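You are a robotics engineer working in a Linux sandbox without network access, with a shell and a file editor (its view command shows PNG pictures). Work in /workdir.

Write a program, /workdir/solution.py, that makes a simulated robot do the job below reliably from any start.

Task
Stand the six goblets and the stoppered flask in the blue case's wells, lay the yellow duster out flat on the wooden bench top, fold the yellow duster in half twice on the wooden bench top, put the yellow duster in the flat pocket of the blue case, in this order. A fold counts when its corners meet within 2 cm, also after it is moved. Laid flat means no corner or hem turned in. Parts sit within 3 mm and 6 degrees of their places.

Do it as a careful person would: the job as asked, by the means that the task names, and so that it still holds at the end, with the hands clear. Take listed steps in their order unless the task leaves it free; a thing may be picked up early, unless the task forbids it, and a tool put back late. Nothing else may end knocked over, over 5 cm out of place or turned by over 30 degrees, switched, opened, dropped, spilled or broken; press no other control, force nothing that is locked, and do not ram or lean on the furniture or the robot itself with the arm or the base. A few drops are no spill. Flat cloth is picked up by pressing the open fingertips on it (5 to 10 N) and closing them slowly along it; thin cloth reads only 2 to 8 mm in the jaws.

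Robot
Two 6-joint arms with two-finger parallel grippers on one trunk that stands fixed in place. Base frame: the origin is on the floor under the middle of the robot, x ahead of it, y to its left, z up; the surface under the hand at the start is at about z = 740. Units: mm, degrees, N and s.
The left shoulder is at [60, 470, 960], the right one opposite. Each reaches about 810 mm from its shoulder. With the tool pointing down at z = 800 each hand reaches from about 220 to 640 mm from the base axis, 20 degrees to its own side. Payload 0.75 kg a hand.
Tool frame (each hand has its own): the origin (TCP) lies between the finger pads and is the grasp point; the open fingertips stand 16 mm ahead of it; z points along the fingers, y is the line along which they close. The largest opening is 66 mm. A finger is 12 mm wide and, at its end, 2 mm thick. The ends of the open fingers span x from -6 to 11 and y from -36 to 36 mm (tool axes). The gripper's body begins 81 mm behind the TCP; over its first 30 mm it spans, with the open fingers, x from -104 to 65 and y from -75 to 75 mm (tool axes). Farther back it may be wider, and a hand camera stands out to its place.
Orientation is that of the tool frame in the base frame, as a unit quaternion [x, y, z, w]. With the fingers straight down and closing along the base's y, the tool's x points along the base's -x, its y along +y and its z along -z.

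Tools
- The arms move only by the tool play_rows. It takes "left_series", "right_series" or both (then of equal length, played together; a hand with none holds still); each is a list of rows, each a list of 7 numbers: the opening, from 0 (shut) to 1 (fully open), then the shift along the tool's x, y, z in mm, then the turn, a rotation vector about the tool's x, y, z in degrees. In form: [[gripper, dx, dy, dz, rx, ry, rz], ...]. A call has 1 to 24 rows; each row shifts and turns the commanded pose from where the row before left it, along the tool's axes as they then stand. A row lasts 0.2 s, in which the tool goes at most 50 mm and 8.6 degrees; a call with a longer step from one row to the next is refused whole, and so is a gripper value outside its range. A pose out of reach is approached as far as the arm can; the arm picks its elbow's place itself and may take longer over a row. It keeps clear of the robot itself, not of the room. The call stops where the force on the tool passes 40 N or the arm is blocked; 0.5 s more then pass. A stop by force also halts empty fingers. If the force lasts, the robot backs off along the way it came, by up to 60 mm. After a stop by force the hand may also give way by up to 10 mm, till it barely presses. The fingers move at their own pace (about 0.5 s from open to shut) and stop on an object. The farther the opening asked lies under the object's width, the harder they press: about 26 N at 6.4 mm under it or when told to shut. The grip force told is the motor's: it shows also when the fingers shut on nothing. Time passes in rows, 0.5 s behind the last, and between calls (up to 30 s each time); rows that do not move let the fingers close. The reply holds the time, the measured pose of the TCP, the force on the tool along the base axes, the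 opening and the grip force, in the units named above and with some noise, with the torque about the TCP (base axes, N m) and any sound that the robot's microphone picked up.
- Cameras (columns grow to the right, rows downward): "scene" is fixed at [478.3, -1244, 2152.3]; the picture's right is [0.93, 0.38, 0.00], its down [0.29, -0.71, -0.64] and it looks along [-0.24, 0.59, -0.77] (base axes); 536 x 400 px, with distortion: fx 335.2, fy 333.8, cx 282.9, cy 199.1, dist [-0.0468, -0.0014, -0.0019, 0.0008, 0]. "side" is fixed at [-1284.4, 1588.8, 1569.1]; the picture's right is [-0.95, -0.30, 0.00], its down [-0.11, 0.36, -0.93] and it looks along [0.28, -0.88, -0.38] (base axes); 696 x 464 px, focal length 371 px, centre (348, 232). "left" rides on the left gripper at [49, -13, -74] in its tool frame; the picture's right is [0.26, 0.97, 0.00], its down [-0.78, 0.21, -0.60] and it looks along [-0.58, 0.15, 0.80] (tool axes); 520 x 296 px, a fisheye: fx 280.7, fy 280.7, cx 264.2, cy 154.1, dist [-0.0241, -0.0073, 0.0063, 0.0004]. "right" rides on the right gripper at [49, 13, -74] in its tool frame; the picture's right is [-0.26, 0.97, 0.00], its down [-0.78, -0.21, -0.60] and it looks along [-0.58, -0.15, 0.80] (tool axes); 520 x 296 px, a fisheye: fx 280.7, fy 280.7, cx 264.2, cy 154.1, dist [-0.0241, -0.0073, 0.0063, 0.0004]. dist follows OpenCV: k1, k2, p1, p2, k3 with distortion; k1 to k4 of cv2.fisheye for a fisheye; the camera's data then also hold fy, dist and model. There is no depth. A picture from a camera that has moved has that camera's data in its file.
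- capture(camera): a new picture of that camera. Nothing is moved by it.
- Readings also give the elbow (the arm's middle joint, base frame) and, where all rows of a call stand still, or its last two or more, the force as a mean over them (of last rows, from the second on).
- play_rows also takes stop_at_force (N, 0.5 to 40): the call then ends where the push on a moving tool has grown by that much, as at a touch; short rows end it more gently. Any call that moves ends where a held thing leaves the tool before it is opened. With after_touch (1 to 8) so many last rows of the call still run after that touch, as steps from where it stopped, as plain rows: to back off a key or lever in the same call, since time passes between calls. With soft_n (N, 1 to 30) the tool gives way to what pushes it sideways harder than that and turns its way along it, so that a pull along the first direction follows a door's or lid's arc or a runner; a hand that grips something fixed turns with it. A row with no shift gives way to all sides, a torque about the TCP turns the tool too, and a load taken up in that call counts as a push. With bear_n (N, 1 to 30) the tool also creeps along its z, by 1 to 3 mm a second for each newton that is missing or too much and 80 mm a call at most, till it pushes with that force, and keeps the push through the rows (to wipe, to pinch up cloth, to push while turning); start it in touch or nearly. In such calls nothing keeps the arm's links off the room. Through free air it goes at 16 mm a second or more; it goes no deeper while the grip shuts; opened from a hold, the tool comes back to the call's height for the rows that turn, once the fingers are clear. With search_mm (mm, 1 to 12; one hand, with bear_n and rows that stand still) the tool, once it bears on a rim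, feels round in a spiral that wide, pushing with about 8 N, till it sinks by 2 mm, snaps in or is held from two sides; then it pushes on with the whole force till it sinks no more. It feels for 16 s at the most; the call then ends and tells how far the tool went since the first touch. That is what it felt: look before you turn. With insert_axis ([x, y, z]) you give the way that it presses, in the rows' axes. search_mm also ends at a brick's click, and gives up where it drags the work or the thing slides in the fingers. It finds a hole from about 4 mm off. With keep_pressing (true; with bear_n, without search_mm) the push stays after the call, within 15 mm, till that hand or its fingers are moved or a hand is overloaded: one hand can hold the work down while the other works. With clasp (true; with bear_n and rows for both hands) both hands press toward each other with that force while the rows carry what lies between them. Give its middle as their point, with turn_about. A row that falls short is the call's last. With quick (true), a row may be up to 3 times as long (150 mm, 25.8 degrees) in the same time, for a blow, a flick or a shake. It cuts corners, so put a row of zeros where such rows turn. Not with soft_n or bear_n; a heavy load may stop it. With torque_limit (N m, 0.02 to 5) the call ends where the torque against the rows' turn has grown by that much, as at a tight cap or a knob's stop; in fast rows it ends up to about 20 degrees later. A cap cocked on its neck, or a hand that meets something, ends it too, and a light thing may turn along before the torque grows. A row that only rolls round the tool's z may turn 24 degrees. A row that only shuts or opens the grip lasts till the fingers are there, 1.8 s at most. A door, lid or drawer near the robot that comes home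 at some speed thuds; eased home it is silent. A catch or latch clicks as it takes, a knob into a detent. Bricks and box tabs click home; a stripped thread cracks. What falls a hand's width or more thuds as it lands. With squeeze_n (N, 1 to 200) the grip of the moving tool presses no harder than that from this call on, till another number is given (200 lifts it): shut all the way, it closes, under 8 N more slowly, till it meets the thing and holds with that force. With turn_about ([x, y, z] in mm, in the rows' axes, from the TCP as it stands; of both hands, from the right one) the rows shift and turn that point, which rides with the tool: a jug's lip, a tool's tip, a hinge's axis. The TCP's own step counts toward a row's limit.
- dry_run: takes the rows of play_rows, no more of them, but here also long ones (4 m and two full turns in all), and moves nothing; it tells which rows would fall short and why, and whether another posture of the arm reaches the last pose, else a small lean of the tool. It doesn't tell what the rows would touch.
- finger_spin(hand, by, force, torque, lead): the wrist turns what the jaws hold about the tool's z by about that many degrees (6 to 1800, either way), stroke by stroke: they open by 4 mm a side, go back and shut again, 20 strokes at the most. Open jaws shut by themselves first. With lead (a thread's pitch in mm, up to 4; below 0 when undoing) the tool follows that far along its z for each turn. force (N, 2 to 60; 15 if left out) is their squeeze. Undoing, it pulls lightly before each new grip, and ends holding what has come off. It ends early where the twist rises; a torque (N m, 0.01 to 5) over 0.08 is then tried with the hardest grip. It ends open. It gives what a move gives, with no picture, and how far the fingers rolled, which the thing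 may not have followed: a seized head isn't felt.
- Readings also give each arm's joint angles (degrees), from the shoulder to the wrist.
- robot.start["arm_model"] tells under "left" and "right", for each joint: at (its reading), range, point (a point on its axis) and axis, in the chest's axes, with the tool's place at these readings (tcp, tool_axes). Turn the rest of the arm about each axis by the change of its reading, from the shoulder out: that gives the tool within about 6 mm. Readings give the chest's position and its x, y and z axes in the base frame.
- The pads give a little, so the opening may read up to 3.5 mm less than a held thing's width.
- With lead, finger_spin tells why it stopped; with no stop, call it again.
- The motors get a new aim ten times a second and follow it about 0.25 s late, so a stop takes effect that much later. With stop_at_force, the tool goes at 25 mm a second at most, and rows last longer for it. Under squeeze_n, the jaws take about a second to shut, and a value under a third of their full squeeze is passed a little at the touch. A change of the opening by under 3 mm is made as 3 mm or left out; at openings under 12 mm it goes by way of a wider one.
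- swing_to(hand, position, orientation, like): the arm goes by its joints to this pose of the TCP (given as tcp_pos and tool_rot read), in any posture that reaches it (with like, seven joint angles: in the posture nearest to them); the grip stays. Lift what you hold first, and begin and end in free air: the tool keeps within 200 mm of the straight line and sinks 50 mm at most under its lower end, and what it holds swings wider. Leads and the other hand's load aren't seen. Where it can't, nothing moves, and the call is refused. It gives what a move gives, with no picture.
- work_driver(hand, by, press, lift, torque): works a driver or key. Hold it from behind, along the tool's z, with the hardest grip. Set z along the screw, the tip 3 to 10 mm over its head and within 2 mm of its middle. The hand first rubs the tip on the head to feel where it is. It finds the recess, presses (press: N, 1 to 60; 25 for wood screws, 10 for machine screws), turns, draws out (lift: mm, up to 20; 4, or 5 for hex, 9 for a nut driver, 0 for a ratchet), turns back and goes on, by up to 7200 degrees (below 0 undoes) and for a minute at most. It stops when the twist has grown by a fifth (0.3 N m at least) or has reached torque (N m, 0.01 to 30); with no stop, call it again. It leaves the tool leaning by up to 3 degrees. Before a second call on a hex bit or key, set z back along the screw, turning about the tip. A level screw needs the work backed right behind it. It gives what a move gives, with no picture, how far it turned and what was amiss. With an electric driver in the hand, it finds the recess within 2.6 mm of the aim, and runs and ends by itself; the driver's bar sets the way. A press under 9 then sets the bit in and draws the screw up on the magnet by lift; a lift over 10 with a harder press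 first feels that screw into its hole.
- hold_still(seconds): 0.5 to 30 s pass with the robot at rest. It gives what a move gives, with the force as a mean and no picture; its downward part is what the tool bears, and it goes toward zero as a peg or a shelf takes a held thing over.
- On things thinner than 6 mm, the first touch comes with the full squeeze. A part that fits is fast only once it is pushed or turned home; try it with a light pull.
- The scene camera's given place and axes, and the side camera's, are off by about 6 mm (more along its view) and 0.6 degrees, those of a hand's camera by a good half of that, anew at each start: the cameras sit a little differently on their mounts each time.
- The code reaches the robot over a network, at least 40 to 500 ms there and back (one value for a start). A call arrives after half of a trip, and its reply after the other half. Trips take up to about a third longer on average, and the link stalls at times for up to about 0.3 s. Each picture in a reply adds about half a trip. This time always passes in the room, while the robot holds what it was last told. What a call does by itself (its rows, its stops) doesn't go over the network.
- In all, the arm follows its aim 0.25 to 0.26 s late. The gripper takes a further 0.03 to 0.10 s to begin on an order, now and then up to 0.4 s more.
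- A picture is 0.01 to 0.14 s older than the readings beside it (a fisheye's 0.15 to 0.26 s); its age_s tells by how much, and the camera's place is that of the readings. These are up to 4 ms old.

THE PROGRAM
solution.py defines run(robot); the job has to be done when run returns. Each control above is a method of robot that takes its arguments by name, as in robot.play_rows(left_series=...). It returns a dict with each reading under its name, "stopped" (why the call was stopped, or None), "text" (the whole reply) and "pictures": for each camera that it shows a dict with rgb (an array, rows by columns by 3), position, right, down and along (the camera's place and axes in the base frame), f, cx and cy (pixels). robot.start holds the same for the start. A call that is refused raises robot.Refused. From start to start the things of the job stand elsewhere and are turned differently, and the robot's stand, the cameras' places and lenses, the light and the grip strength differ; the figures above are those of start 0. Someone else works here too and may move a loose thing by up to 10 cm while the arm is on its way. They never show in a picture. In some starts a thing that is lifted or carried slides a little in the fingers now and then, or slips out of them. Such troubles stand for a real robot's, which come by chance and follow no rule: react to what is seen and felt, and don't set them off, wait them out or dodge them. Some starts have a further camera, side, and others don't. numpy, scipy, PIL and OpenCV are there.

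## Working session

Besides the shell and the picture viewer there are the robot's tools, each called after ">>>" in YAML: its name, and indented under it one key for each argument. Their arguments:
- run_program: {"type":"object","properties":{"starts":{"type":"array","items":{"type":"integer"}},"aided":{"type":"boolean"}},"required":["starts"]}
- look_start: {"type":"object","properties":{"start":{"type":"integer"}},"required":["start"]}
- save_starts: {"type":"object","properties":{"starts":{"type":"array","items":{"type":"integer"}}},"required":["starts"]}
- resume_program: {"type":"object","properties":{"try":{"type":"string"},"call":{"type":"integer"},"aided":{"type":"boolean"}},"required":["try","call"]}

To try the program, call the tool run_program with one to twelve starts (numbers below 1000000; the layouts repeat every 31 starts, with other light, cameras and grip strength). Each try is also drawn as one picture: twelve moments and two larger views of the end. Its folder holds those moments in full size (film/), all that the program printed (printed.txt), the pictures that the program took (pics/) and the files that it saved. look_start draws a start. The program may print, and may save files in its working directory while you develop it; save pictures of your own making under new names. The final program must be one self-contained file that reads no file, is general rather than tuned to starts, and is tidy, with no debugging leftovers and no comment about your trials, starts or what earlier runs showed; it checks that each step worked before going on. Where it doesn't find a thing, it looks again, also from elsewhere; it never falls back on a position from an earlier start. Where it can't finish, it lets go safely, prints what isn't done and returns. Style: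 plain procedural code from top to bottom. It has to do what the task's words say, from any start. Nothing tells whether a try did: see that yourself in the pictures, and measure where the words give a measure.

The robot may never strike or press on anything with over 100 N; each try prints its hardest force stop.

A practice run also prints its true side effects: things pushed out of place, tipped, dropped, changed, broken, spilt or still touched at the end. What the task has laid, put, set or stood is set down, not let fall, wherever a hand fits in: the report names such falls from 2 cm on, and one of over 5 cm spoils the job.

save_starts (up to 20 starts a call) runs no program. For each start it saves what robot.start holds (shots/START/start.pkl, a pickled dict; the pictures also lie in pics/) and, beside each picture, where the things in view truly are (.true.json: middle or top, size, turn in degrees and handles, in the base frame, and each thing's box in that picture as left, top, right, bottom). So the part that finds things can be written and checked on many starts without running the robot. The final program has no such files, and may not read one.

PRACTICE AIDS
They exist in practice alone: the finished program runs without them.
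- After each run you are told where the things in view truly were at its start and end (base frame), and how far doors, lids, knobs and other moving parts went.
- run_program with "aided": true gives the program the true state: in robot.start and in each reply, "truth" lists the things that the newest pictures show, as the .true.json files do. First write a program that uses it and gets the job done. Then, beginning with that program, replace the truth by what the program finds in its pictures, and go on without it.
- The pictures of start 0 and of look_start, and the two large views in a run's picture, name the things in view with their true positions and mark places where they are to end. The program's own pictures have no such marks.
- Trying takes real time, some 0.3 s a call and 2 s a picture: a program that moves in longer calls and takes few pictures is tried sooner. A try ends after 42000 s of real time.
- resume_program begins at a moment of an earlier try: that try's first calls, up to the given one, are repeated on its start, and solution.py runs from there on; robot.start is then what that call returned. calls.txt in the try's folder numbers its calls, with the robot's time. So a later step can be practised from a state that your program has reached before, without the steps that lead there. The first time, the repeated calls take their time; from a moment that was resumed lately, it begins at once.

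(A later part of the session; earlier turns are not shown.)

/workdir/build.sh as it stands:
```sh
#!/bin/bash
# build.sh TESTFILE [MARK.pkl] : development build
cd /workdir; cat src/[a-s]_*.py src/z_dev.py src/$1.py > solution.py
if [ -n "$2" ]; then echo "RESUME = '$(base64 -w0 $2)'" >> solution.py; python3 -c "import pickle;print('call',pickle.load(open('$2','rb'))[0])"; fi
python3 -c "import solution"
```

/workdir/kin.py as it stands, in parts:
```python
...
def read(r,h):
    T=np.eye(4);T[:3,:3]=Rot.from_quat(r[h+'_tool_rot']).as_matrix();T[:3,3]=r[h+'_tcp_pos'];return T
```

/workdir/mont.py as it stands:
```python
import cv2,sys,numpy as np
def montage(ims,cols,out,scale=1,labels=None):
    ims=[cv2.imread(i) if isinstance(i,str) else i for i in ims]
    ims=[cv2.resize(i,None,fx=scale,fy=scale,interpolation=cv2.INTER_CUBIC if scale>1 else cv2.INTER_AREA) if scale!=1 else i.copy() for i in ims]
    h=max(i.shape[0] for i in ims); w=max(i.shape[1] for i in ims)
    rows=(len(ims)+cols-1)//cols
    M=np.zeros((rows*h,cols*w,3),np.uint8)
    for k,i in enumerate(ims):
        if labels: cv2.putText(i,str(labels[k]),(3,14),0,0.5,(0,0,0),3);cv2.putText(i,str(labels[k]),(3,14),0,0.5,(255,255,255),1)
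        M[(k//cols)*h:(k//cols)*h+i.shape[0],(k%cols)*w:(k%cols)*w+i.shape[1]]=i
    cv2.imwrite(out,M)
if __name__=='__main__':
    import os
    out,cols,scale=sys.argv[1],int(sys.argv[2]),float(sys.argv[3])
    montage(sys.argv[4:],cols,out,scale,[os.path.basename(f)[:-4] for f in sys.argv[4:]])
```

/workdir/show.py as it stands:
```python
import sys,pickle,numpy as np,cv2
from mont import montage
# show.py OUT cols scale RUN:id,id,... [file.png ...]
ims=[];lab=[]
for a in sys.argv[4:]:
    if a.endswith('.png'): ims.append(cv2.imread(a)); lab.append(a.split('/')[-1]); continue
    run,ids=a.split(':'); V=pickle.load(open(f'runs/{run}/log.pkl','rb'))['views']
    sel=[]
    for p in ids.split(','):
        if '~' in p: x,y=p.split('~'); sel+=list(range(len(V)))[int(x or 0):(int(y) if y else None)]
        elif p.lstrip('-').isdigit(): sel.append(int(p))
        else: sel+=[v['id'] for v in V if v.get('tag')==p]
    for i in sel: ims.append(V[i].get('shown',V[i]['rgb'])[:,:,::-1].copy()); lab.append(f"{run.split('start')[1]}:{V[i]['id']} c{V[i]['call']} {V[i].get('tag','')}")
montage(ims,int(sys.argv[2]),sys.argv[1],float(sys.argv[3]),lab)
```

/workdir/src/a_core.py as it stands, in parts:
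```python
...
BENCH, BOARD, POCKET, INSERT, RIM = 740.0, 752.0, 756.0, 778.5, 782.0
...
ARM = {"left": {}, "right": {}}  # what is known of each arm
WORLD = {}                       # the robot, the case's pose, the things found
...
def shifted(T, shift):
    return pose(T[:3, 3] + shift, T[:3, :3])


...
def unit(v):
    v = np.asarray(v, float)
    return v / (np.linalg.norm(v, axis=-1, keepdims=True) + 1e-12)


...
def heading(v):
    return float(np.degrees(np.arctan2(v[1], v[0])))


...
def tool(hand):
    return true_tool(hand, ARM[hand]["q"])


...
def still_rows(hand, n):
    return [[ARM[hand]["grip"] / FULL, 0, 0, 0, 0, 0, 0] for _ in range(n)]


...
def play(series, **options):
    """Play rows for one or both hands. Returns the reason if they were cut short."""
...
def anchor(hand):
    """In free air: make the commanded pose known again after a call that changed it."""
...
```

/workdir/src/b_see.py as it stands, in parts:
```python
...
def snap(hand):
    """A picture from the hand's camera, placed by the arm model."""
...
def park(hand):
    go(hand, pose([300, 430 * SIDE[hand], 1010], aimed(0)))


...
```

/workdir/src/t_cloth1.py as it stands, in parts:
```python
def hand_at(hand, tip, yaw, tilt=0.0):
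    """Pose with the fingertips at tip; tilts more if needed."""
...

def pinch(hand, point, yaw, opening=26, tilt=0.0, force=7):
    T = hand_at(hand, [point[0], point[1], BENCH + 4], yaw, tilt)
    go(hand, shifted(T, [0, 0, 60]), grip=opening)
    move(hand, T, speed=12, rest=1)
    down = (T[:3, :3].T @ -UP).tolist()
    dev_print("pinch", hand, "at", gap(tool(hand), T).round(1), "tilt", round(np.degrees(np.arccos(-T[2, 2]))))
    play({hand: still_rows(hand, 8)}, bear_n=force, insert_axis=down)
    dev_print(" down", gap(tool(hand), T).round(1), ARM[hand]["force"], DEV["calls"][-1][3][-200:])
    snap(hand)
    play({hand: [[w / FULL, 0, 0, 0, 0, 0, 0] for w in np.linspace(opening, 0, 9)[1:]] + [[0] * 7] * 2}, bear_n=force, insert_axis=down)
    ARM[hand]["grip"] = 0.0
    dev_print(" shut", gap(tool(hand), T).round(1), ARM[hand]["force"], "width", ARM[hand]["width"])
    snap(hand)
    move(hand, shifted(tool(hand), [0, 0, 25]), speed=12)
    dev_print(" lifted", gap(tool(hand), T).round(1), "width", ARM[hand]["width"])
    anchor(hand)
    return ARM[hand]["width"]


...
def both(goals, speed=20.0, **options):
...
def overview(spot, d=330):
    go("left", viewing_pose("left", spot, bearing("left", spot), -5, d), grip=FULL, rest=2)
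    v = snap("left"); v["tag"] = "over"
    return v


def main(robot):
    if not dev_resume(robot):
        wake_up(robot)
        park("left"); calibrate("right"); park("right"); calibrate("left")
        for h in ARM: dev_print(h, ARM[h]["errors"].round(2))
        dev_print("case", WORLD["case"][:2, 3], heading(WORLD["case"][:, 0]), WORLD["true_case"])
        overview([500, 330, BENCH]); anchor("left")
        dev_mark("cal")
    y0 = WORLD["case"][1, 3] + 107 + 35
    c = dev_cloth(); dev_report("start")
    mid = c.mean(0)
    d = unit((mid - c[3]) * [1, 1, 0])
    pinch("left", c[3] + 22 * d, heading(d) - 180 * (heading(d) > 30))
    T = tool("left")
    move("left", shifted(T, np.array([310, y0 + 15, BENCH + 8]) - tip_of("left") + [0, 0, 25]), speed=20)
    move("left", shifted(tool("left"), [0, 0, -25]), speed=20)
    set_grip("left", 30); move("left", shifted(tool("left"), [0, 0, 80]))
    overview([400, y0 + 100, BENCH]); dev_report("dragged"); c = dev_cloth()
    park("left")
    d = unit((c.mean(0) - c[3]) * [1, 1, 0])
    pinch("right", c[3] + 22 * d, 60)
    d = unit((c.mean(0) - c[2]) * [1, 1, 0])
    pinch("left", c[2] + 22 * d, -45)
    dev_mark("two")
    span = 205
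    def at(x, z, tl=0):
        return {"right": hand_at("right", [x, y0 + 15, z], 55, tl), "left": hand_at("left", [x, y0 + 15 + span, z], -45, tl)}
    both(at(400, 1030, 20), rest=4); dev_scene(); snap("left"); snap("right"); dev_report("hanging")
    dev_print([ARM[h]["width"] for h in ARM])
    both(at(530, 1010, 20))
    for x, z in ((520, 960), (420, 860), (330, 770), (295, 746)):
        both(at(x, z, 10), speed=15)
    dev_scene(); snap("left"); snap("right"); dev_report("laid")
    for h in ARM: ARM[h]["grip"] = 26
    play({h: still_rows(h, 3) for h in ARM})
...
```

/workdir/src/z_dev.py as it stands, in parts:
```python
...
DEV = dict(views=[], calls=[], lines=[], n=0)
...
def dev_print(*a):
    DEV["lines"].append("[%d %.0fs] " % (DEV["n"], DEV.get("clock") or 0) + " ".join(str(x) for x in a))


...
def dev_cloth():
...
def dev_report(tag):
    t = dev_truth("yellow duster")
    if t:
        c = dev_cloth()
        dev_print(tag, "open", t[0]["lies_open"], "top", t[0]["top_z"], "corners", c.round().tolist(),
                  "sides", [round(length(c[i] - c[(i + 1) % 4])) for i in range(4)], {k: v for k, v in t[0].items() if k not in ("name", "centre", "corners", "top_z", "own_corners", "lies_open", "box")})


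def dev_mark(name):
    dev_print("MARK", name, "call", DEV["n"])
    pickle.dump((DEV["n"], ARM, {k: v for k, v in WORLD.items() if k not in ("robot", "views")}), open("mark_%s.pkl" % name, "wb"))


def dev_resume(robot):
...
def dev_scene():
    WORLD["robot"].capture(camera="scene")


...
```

View /workdir/v/a.png

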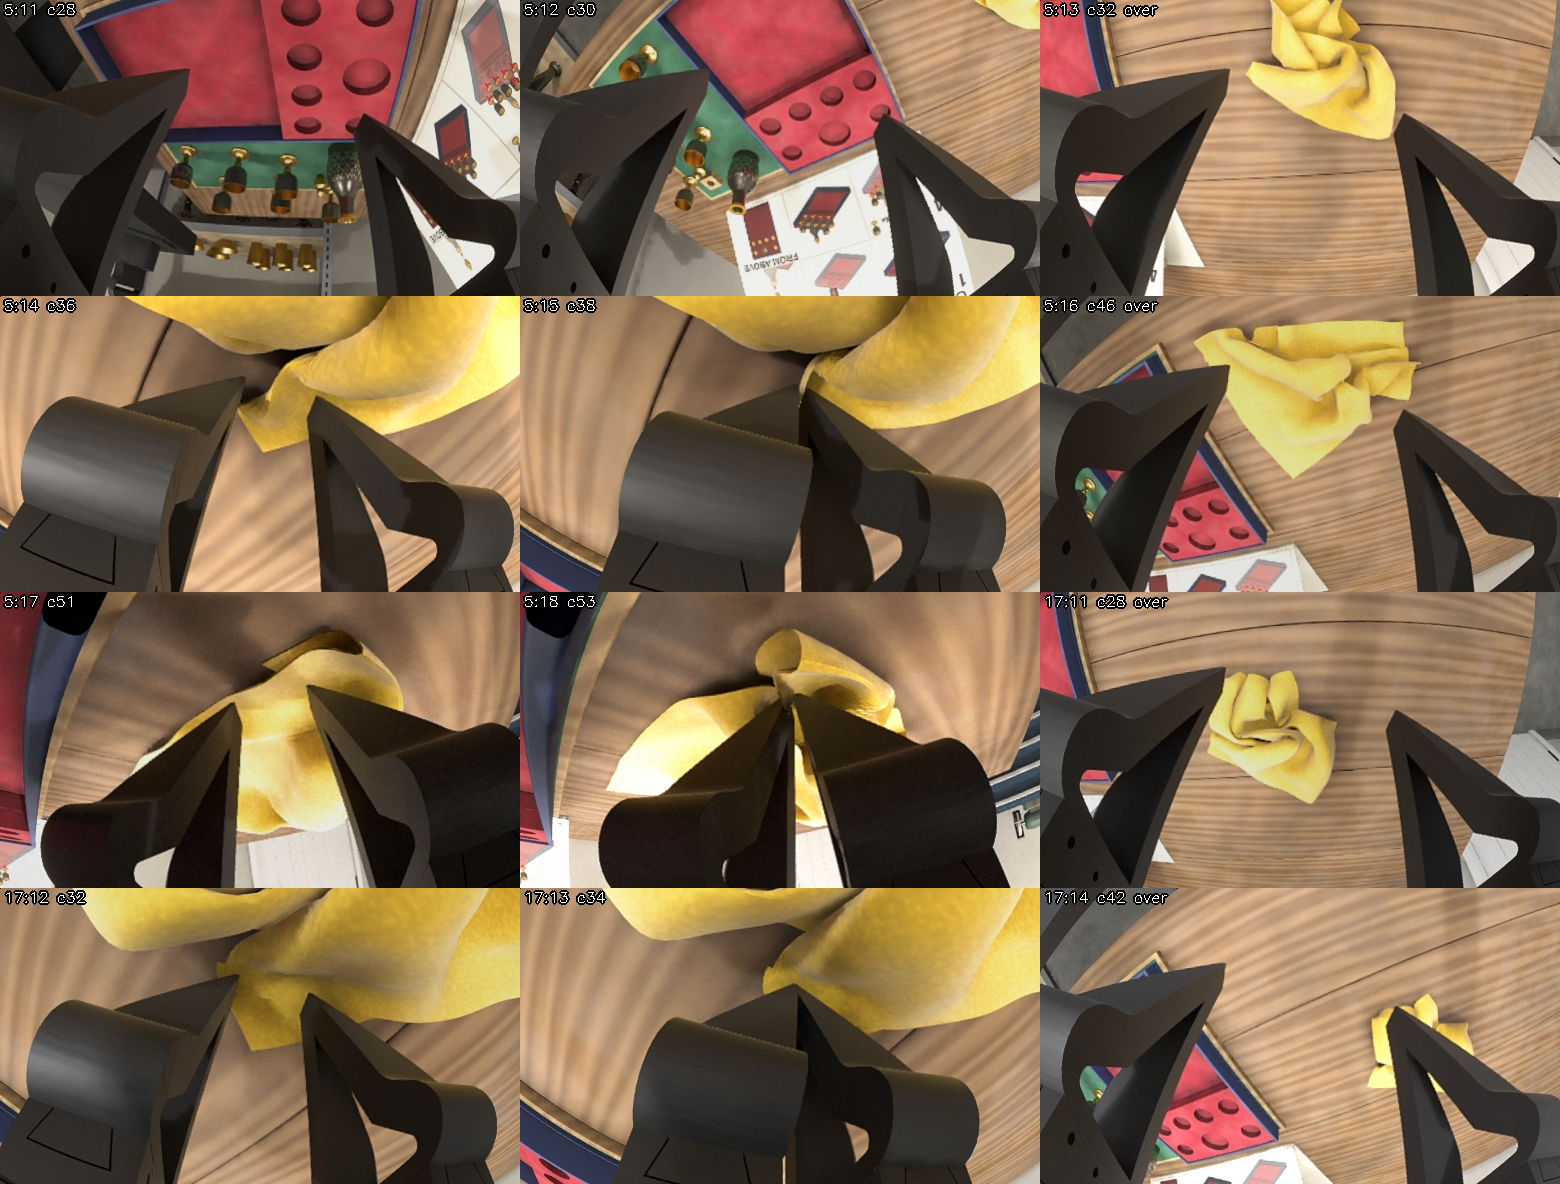

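```bash
cd /workdir && python3 - <<'EOF'
s=open('src/t_cloth1.py').read()
a=s.index('def main(robot)')
open('src/t_lib.py','w').write(s[:a].replace(''', DEV["calls"][-1][3][-200:]''','').replace('''np.linspace(opening, 0, 9)[1:]]''','''np.linspace(opening, 0, steps + 1)[1:]]''').replace("force=7):","force=7, steps=8):"))
open('src/t_cloth1.py','w').write('''

def main(robot):
    dev_resume(robot)
    y0 = WORLD["case"][1, 3] + 107 + 35
    dev_scene()
    for k in range(3):
        c = dev_cloth()
        d = unit((c.mean(0) - c[2]) * [1, 1, 0])
        if pinch("left", c[2] + 30 * d, heading(d) - 180, 38) > 0.5: break
    dev_mark("two")
    span = 200
    def at(x, z, tl=0):
        return {"right": hand_at("right", [x, y0 + 15, z], 55, tl), "left": hand_at("left", [x, y0 + 15 + span, z], -45, tl)}
    both(at(400, 1030, 20), rest=4); dev_scene(); snap("left"); snap("right"); dev_report("hanging")
    dev_print([ARM[h]["width"] for h in ARM])
    both(at(530, 1010, 20))
    for x, z in ((520, 960), (420, 860), (330, 770), (295, 746)):
        both(at(x, z, 10), speed=15)
    dev_scene(); snap("left"); snap("right"); dev_report("laid")
    for h in ARM: ARM[h]["grip"] = 26
    play({h: still_rows(h, 3) for h in ARM})
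    both({h: shifted(tool(h), [0, 0, 60]) for h in ARM})
    park("right")
    overview([440, y0 + 125, BENCH], 400); dev_report("released"); dev_scene()
    anchor("left"); dev_mark("flat")
''')
EOF
sed -i 's#src/z_dev.py src/\$1.py#src/z_dev.py src/t_lib.py src/$1.py#' build.sh; ./build.sh t_cloth1 runs/009_start5/mark_two.pkl; python3 show.py v/a.png 3 1 009_start5:19~21
```

```text
call 63
```

>>> resume_program:
  try: "009_start5"
  call: 63
  aided: true

```text
start 5: the program ran to its end; ended at 142 s after 27 calls; force stops 0; side effects: none; picture: runs/010_start5/film.png
truly, at the start (base frame, mm): small goblet middle [320.0, -175.0, 782.0], turned -90.0 degrees; small goblet middle [544.0, -304.0, 782.0], turned 91.0 degrees; small goblet middle [402.0, -183.0, 782.0], turned 148.0 degrees; small goblet middle [356.0, -273.0, 782.0], turned -117.0 degrees; small goblet middle [473.0, -201.0, 782.0], turned 78.0 degrees; small goblet middle [460.0, -260.0, 782.0], turned -90.0 degrees; engraved flask middle [555.0, -175.0, 805.0], turned -90.0 degrees; flask stopper middle [523.0, -251.0, 771.0], turned -90.0 degrees; yellow duster middle [470.0, 350.0, 756.0], its own corners [[368.0, 333.0, 741.0], [398.0, 370.0, 766.0], [571.0, 409.0, 741.0], [481.0, 261.0, 741.0]], 28% lying open; wooden bench top top [630.0, 110.0, 740.0], turned 90.0 degrees; flat pocket of the blue case top [385.0, -17.0, 756.0], turned 90.0 degrees; goblet set board middle [445.0, -110.0, 753.0], turned -90.0 degrees; blue presentation case middle [445.0, -17.0, 767.0], turned -90.0 degrees
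truly, at the end (base frame, mm): small goblet middle [320.0, -175.0, 782.0], turned -90.0 degrees; small goblet middle [544.0, -304.0, 782.0], turned 91.0 degrees; small goblet middle [402.0, -183.0, 782.0], turned 148.0 degrees; small goblet middle [356.0, -273.0, 782.0], turned -117.0 degrees; small goblet middle [473.0, -201.0, 782.0], turned 78.0 degrees; small goblet middle [460.0, -260.0, 782.0], turned -90.0 degrees; engraved flask middle [555.0, -175.0, 805.0], turned -90.0 degrees; flask stopper middle [523.0, -251.0, 771.0], turned -90.0 degrees; yellow duster middle [379.0, 213.0, 745.0], its own corners [[456.0, 142.0, 741.0], [506.0, 347.0, 741.0], [335.0, 314.0, 756.0], [264.0, 95.0, 769.0]], 75% lying open; wooden bench top top [630.0, 110.0, 740.0], turned 90.0 degrees; flat pocket of the blue case top [385.0, -17.0, 756.0], turned 90.0 degrees; blue presentation case middle [445.0, -17.0, 767.0], turned -90.0 degrees; goblet set board middle [445.0, -110.0, 753.0], turned -90.0 degrees
```

```bash
cd /workdir && cut -c1-300 runs/010_start5/log.txt; python3 show.py v/a.png 3 1 009_start5:19~21 010_start5:~ $(ls runs/010_start5/pics/*scene.png | tail -3)
```

```text
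[66 99s] pinch left at [-1.  -0.2 -0.8 -0.1  0.1 -0.2] tilt 0
[67 102s]  down [ 0.1 -0.8 -2.4 -0.3 -0.2 -0.1] [-4.2  2.8 10.1]
[69 111s]  shut [ 1.5 -1.1 -2.2 -0.5 -0.4  0.2] [-3.9  2.7 10.5] width 2.1
[71 113s]  lifted [ 1.6 -1.8 21.4 -0.6 -0.2  0.1] width 2.1
[72 114s] MARK two call 72
[76 119s] hanging open 0.11 top 1049.0 corners [[394.0, 162.0, 756.0], [422.0, 369.0, 805.0], [408.0, 298.0, 1049.0], [384.0, 115.0, 969.0]] sides [214, 255, 200, 218] {}
[76 119s] [2.6, 1.6]
[84 131s] laid open 0.78 top 770.0 corners [[454.0, 150.0, 741.0], [511.0, 348.0, 741.0], [317.0, 310.0, 770.0], [236.0, 110.0, 742.0]] sides [206, 200, 217, 222] {}
[89 141s] released open 0.75 top 769.0 corners [[452.0, 145.0, 741.0], [501.0, 350.0, 741.0], [330.0, 316.0, 756.0], [261.0, 97.0, 769.0]] sides [211, 175, 231, 200] {}
[90 141s] MARK flat call 90
[90 141s] real time 138
```

View /workdir/v/a.png

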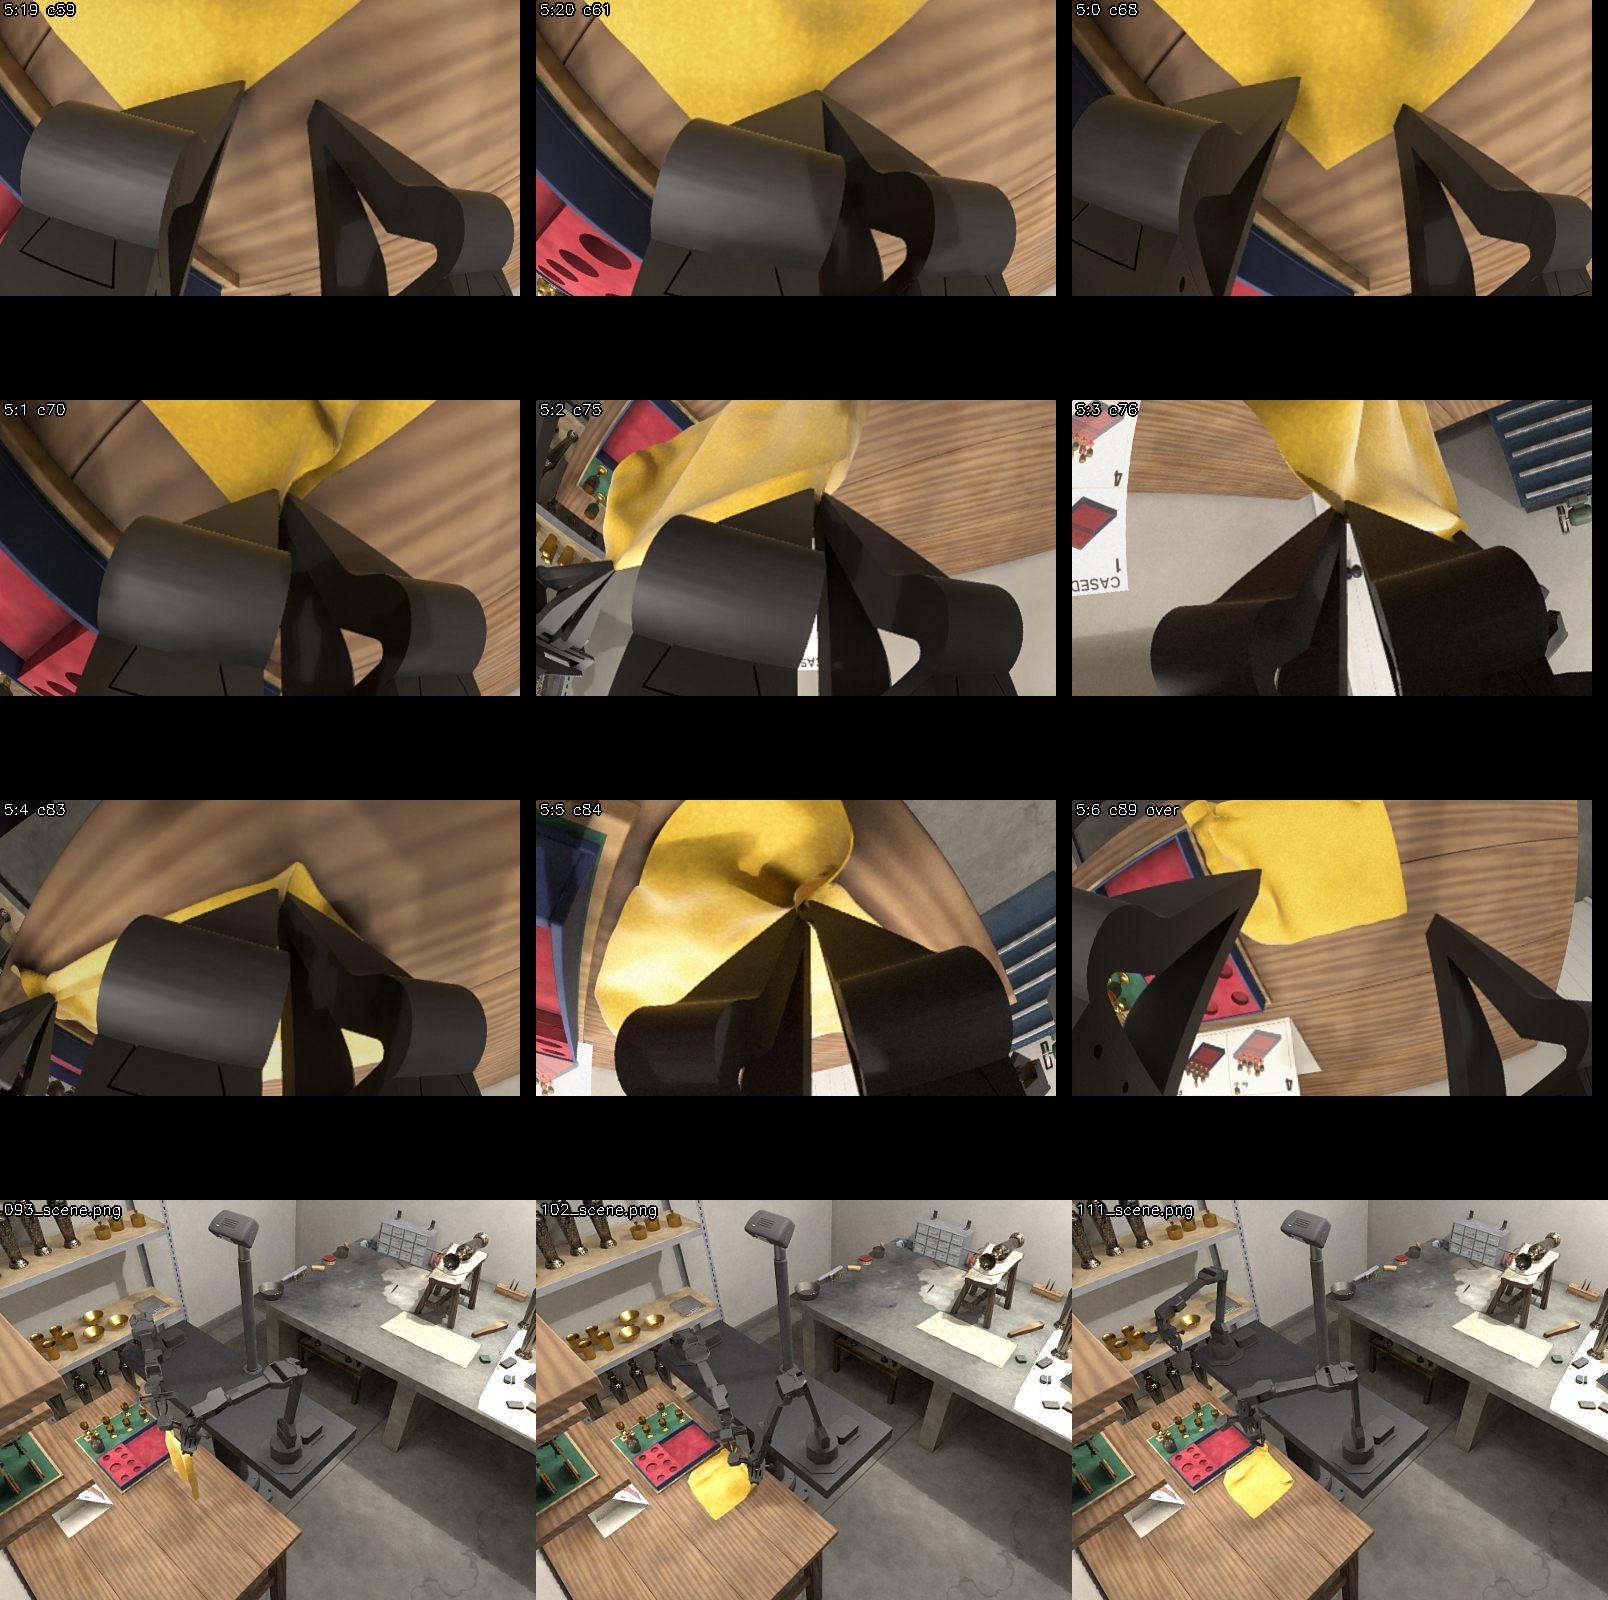

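```bash
cd /workdir
python3 -c "
import cv2,numpy as np,glob,json
from mont import montage
ims=[];lab=[]
for s in range(40):
    f=f'shots/{s}/pics/000_left.png'
    im=cv2.imread(f); x=im.astype(np.float32)
    b,g,r=[x[...,k]+6 for k in range(3)]
    y=(np.log(g)-np.log(b))-0.9*(np.log(r)-np.log(g))
    if (y[:,:]>0.6).sum()<1500: continue
    f=cv2.applyColorMap(np.clip((y+0.2)*255/1.2,0,255).astype(np.uint8),cv2.COLORMAP_JET)
    ims.append(np.vstack([im,f])); lab.append(s)
print(len(ims))
montage(ims[:15],5,'v/a.png',0.62,lab)
"
```

```text
36
```

View /workdir/v/a.png

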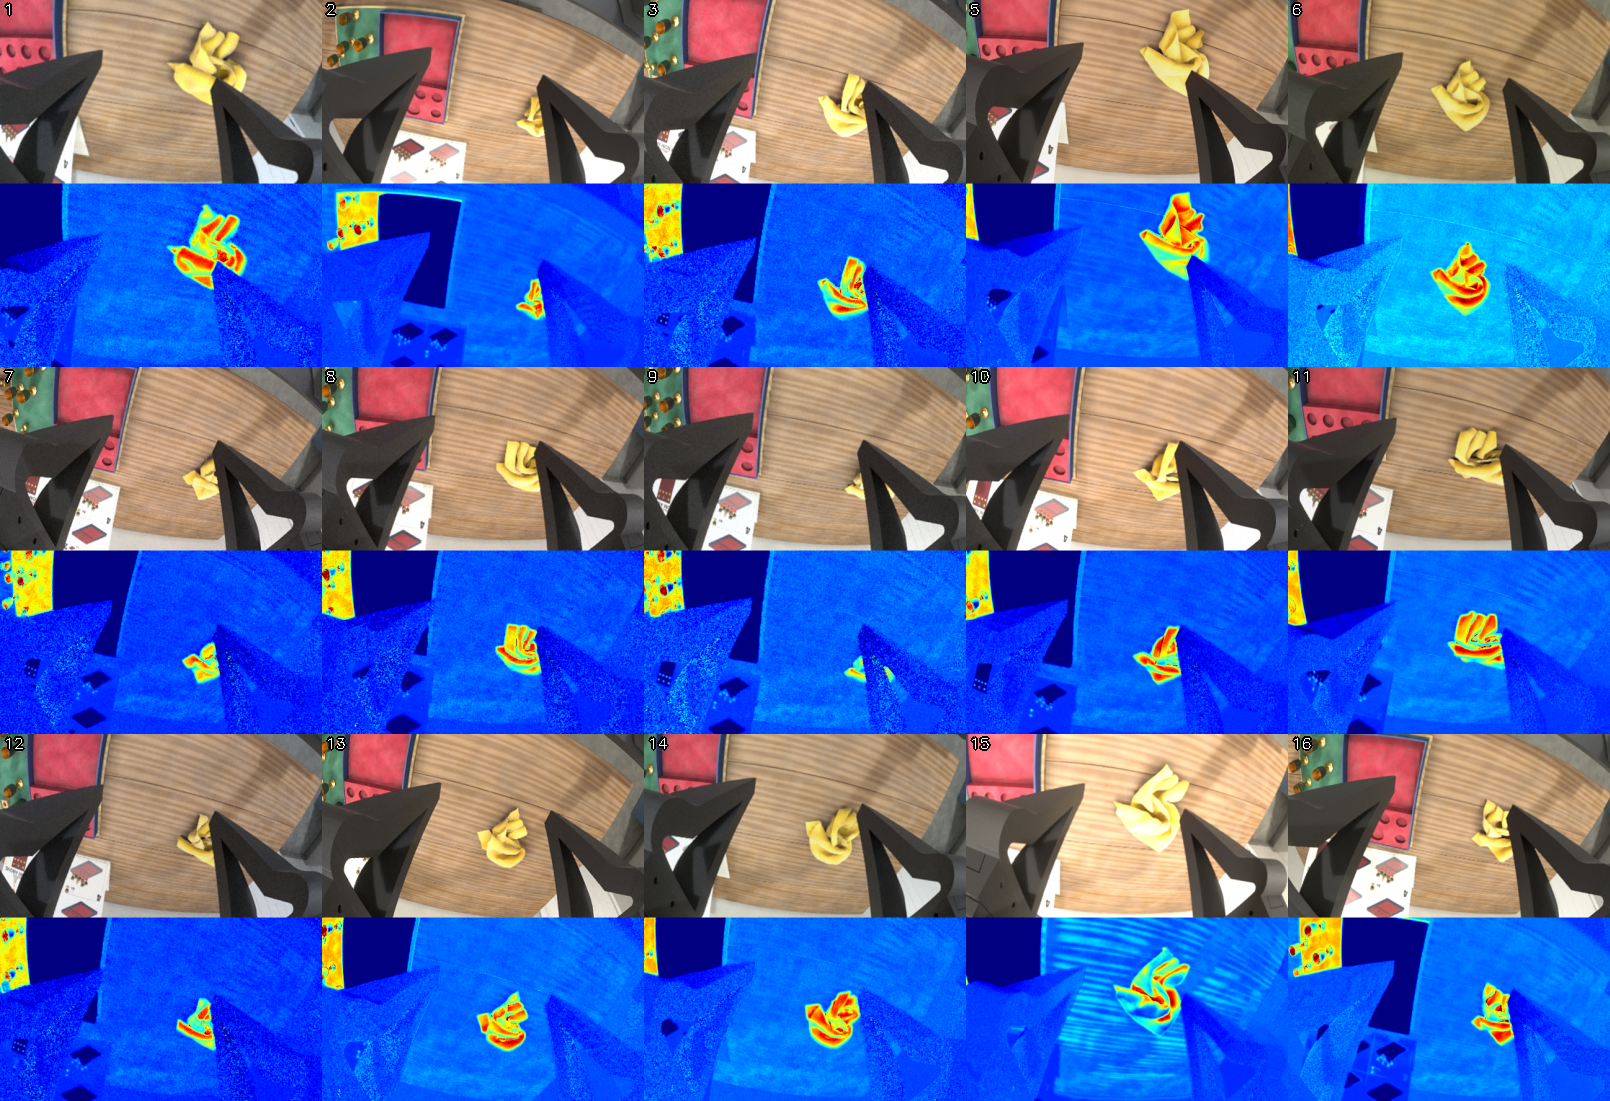

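```bash
cd /workdir && python3 -c "
import cv2,numpy as np,glob,json
from mont import montage
out=[]
for s in range(40):
    im=cv2.imread(f'shots/{s}/pics/000_left.png')[:,:,::-1].astype(float)
    r,g,b=np.moveaxis(im+6,-1,0)
    y=np.log(g/b)-0.9*np.log(r/g)
    wood=(y>-0.1)&(y<0.3)&(r>1.1*g)&(g>1.1*b)&(g>90)
    w=np.median(im[wood],0); 
    out.append((w[0],s,w.round(),np.percentile(y[wood],[50,99]).round(2),(im[wood][:,0]>252).mean().round(2)))
for o in sorted(out,key=lambda o:o[0])[:3]+sorted(out,key=lambda o:o[0])[-6:]: print(o[1:])
print(np.sort([o[3][0] for o in out]))
im=cv2.imread('shots/15/pics/000_left.png')[30:200,230:400]
r,g,b=np.moveaxis(im[:,:,::-1]+6.,-1,0)
J=lambda y,a,c: cv2.applyColorMap(np.clip((y-a)*255/(c-a),0,255).astype(np.uint8),cv2.COLORMAP_JET)
montage([im,J(np.log(g/b)-0.9*np.log(r/g),-.2,1),J(np.log(g/b),0,1),J(g-b,0,140),J(r-g,0,60),J(g,150,262)],3,'v/a.png',2.5)
"
```

```text
(18, array([132., 110.,  92.]), array([0.02, 0.18]), np.float64(0.0))
(37, array([156., 126.,  99.]), array([0.05, 0.13]), np.float64(0.0))
(25, array([161., 134., 109.]), array([0.04, 0.12]), np.float64(0.0))
(3, array([205., 168., 132.]), array([0.06, 0.13]), np.float64(0.0))
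(28, array([205., 164., 122.]), array([0.08, 0.16]), np.float64(0.01))
(10, array([213., 170., 131.]), array([0.05, 0.12]), np.float64(0.01))
(20, array([216., 177., 142.]), array([0.04, 0.13]), np.float64(0.01))
(19, array([232., 181., 142.]), array([0.03, 0.13]), np.float64(0.16))
(15, array([250., 201., 153.]), array([0.09, 0.18]), np.float64(0.41))
[0.02 0.03 0.03 0.03 0.03 0.03 0.04 0.04 0.05 0.05 0.05 0.05 0.05 0.05
 0.06 0.06 0.06 0.06 0.06 0.06 0.06 0.06 0.06 0.06 0.07 0.07 0.07 0.07
 0.08 0.08 0.08 0.08 0.08 0.08 0.08 0.09 0.09 0.09 0.11 0.17]
```

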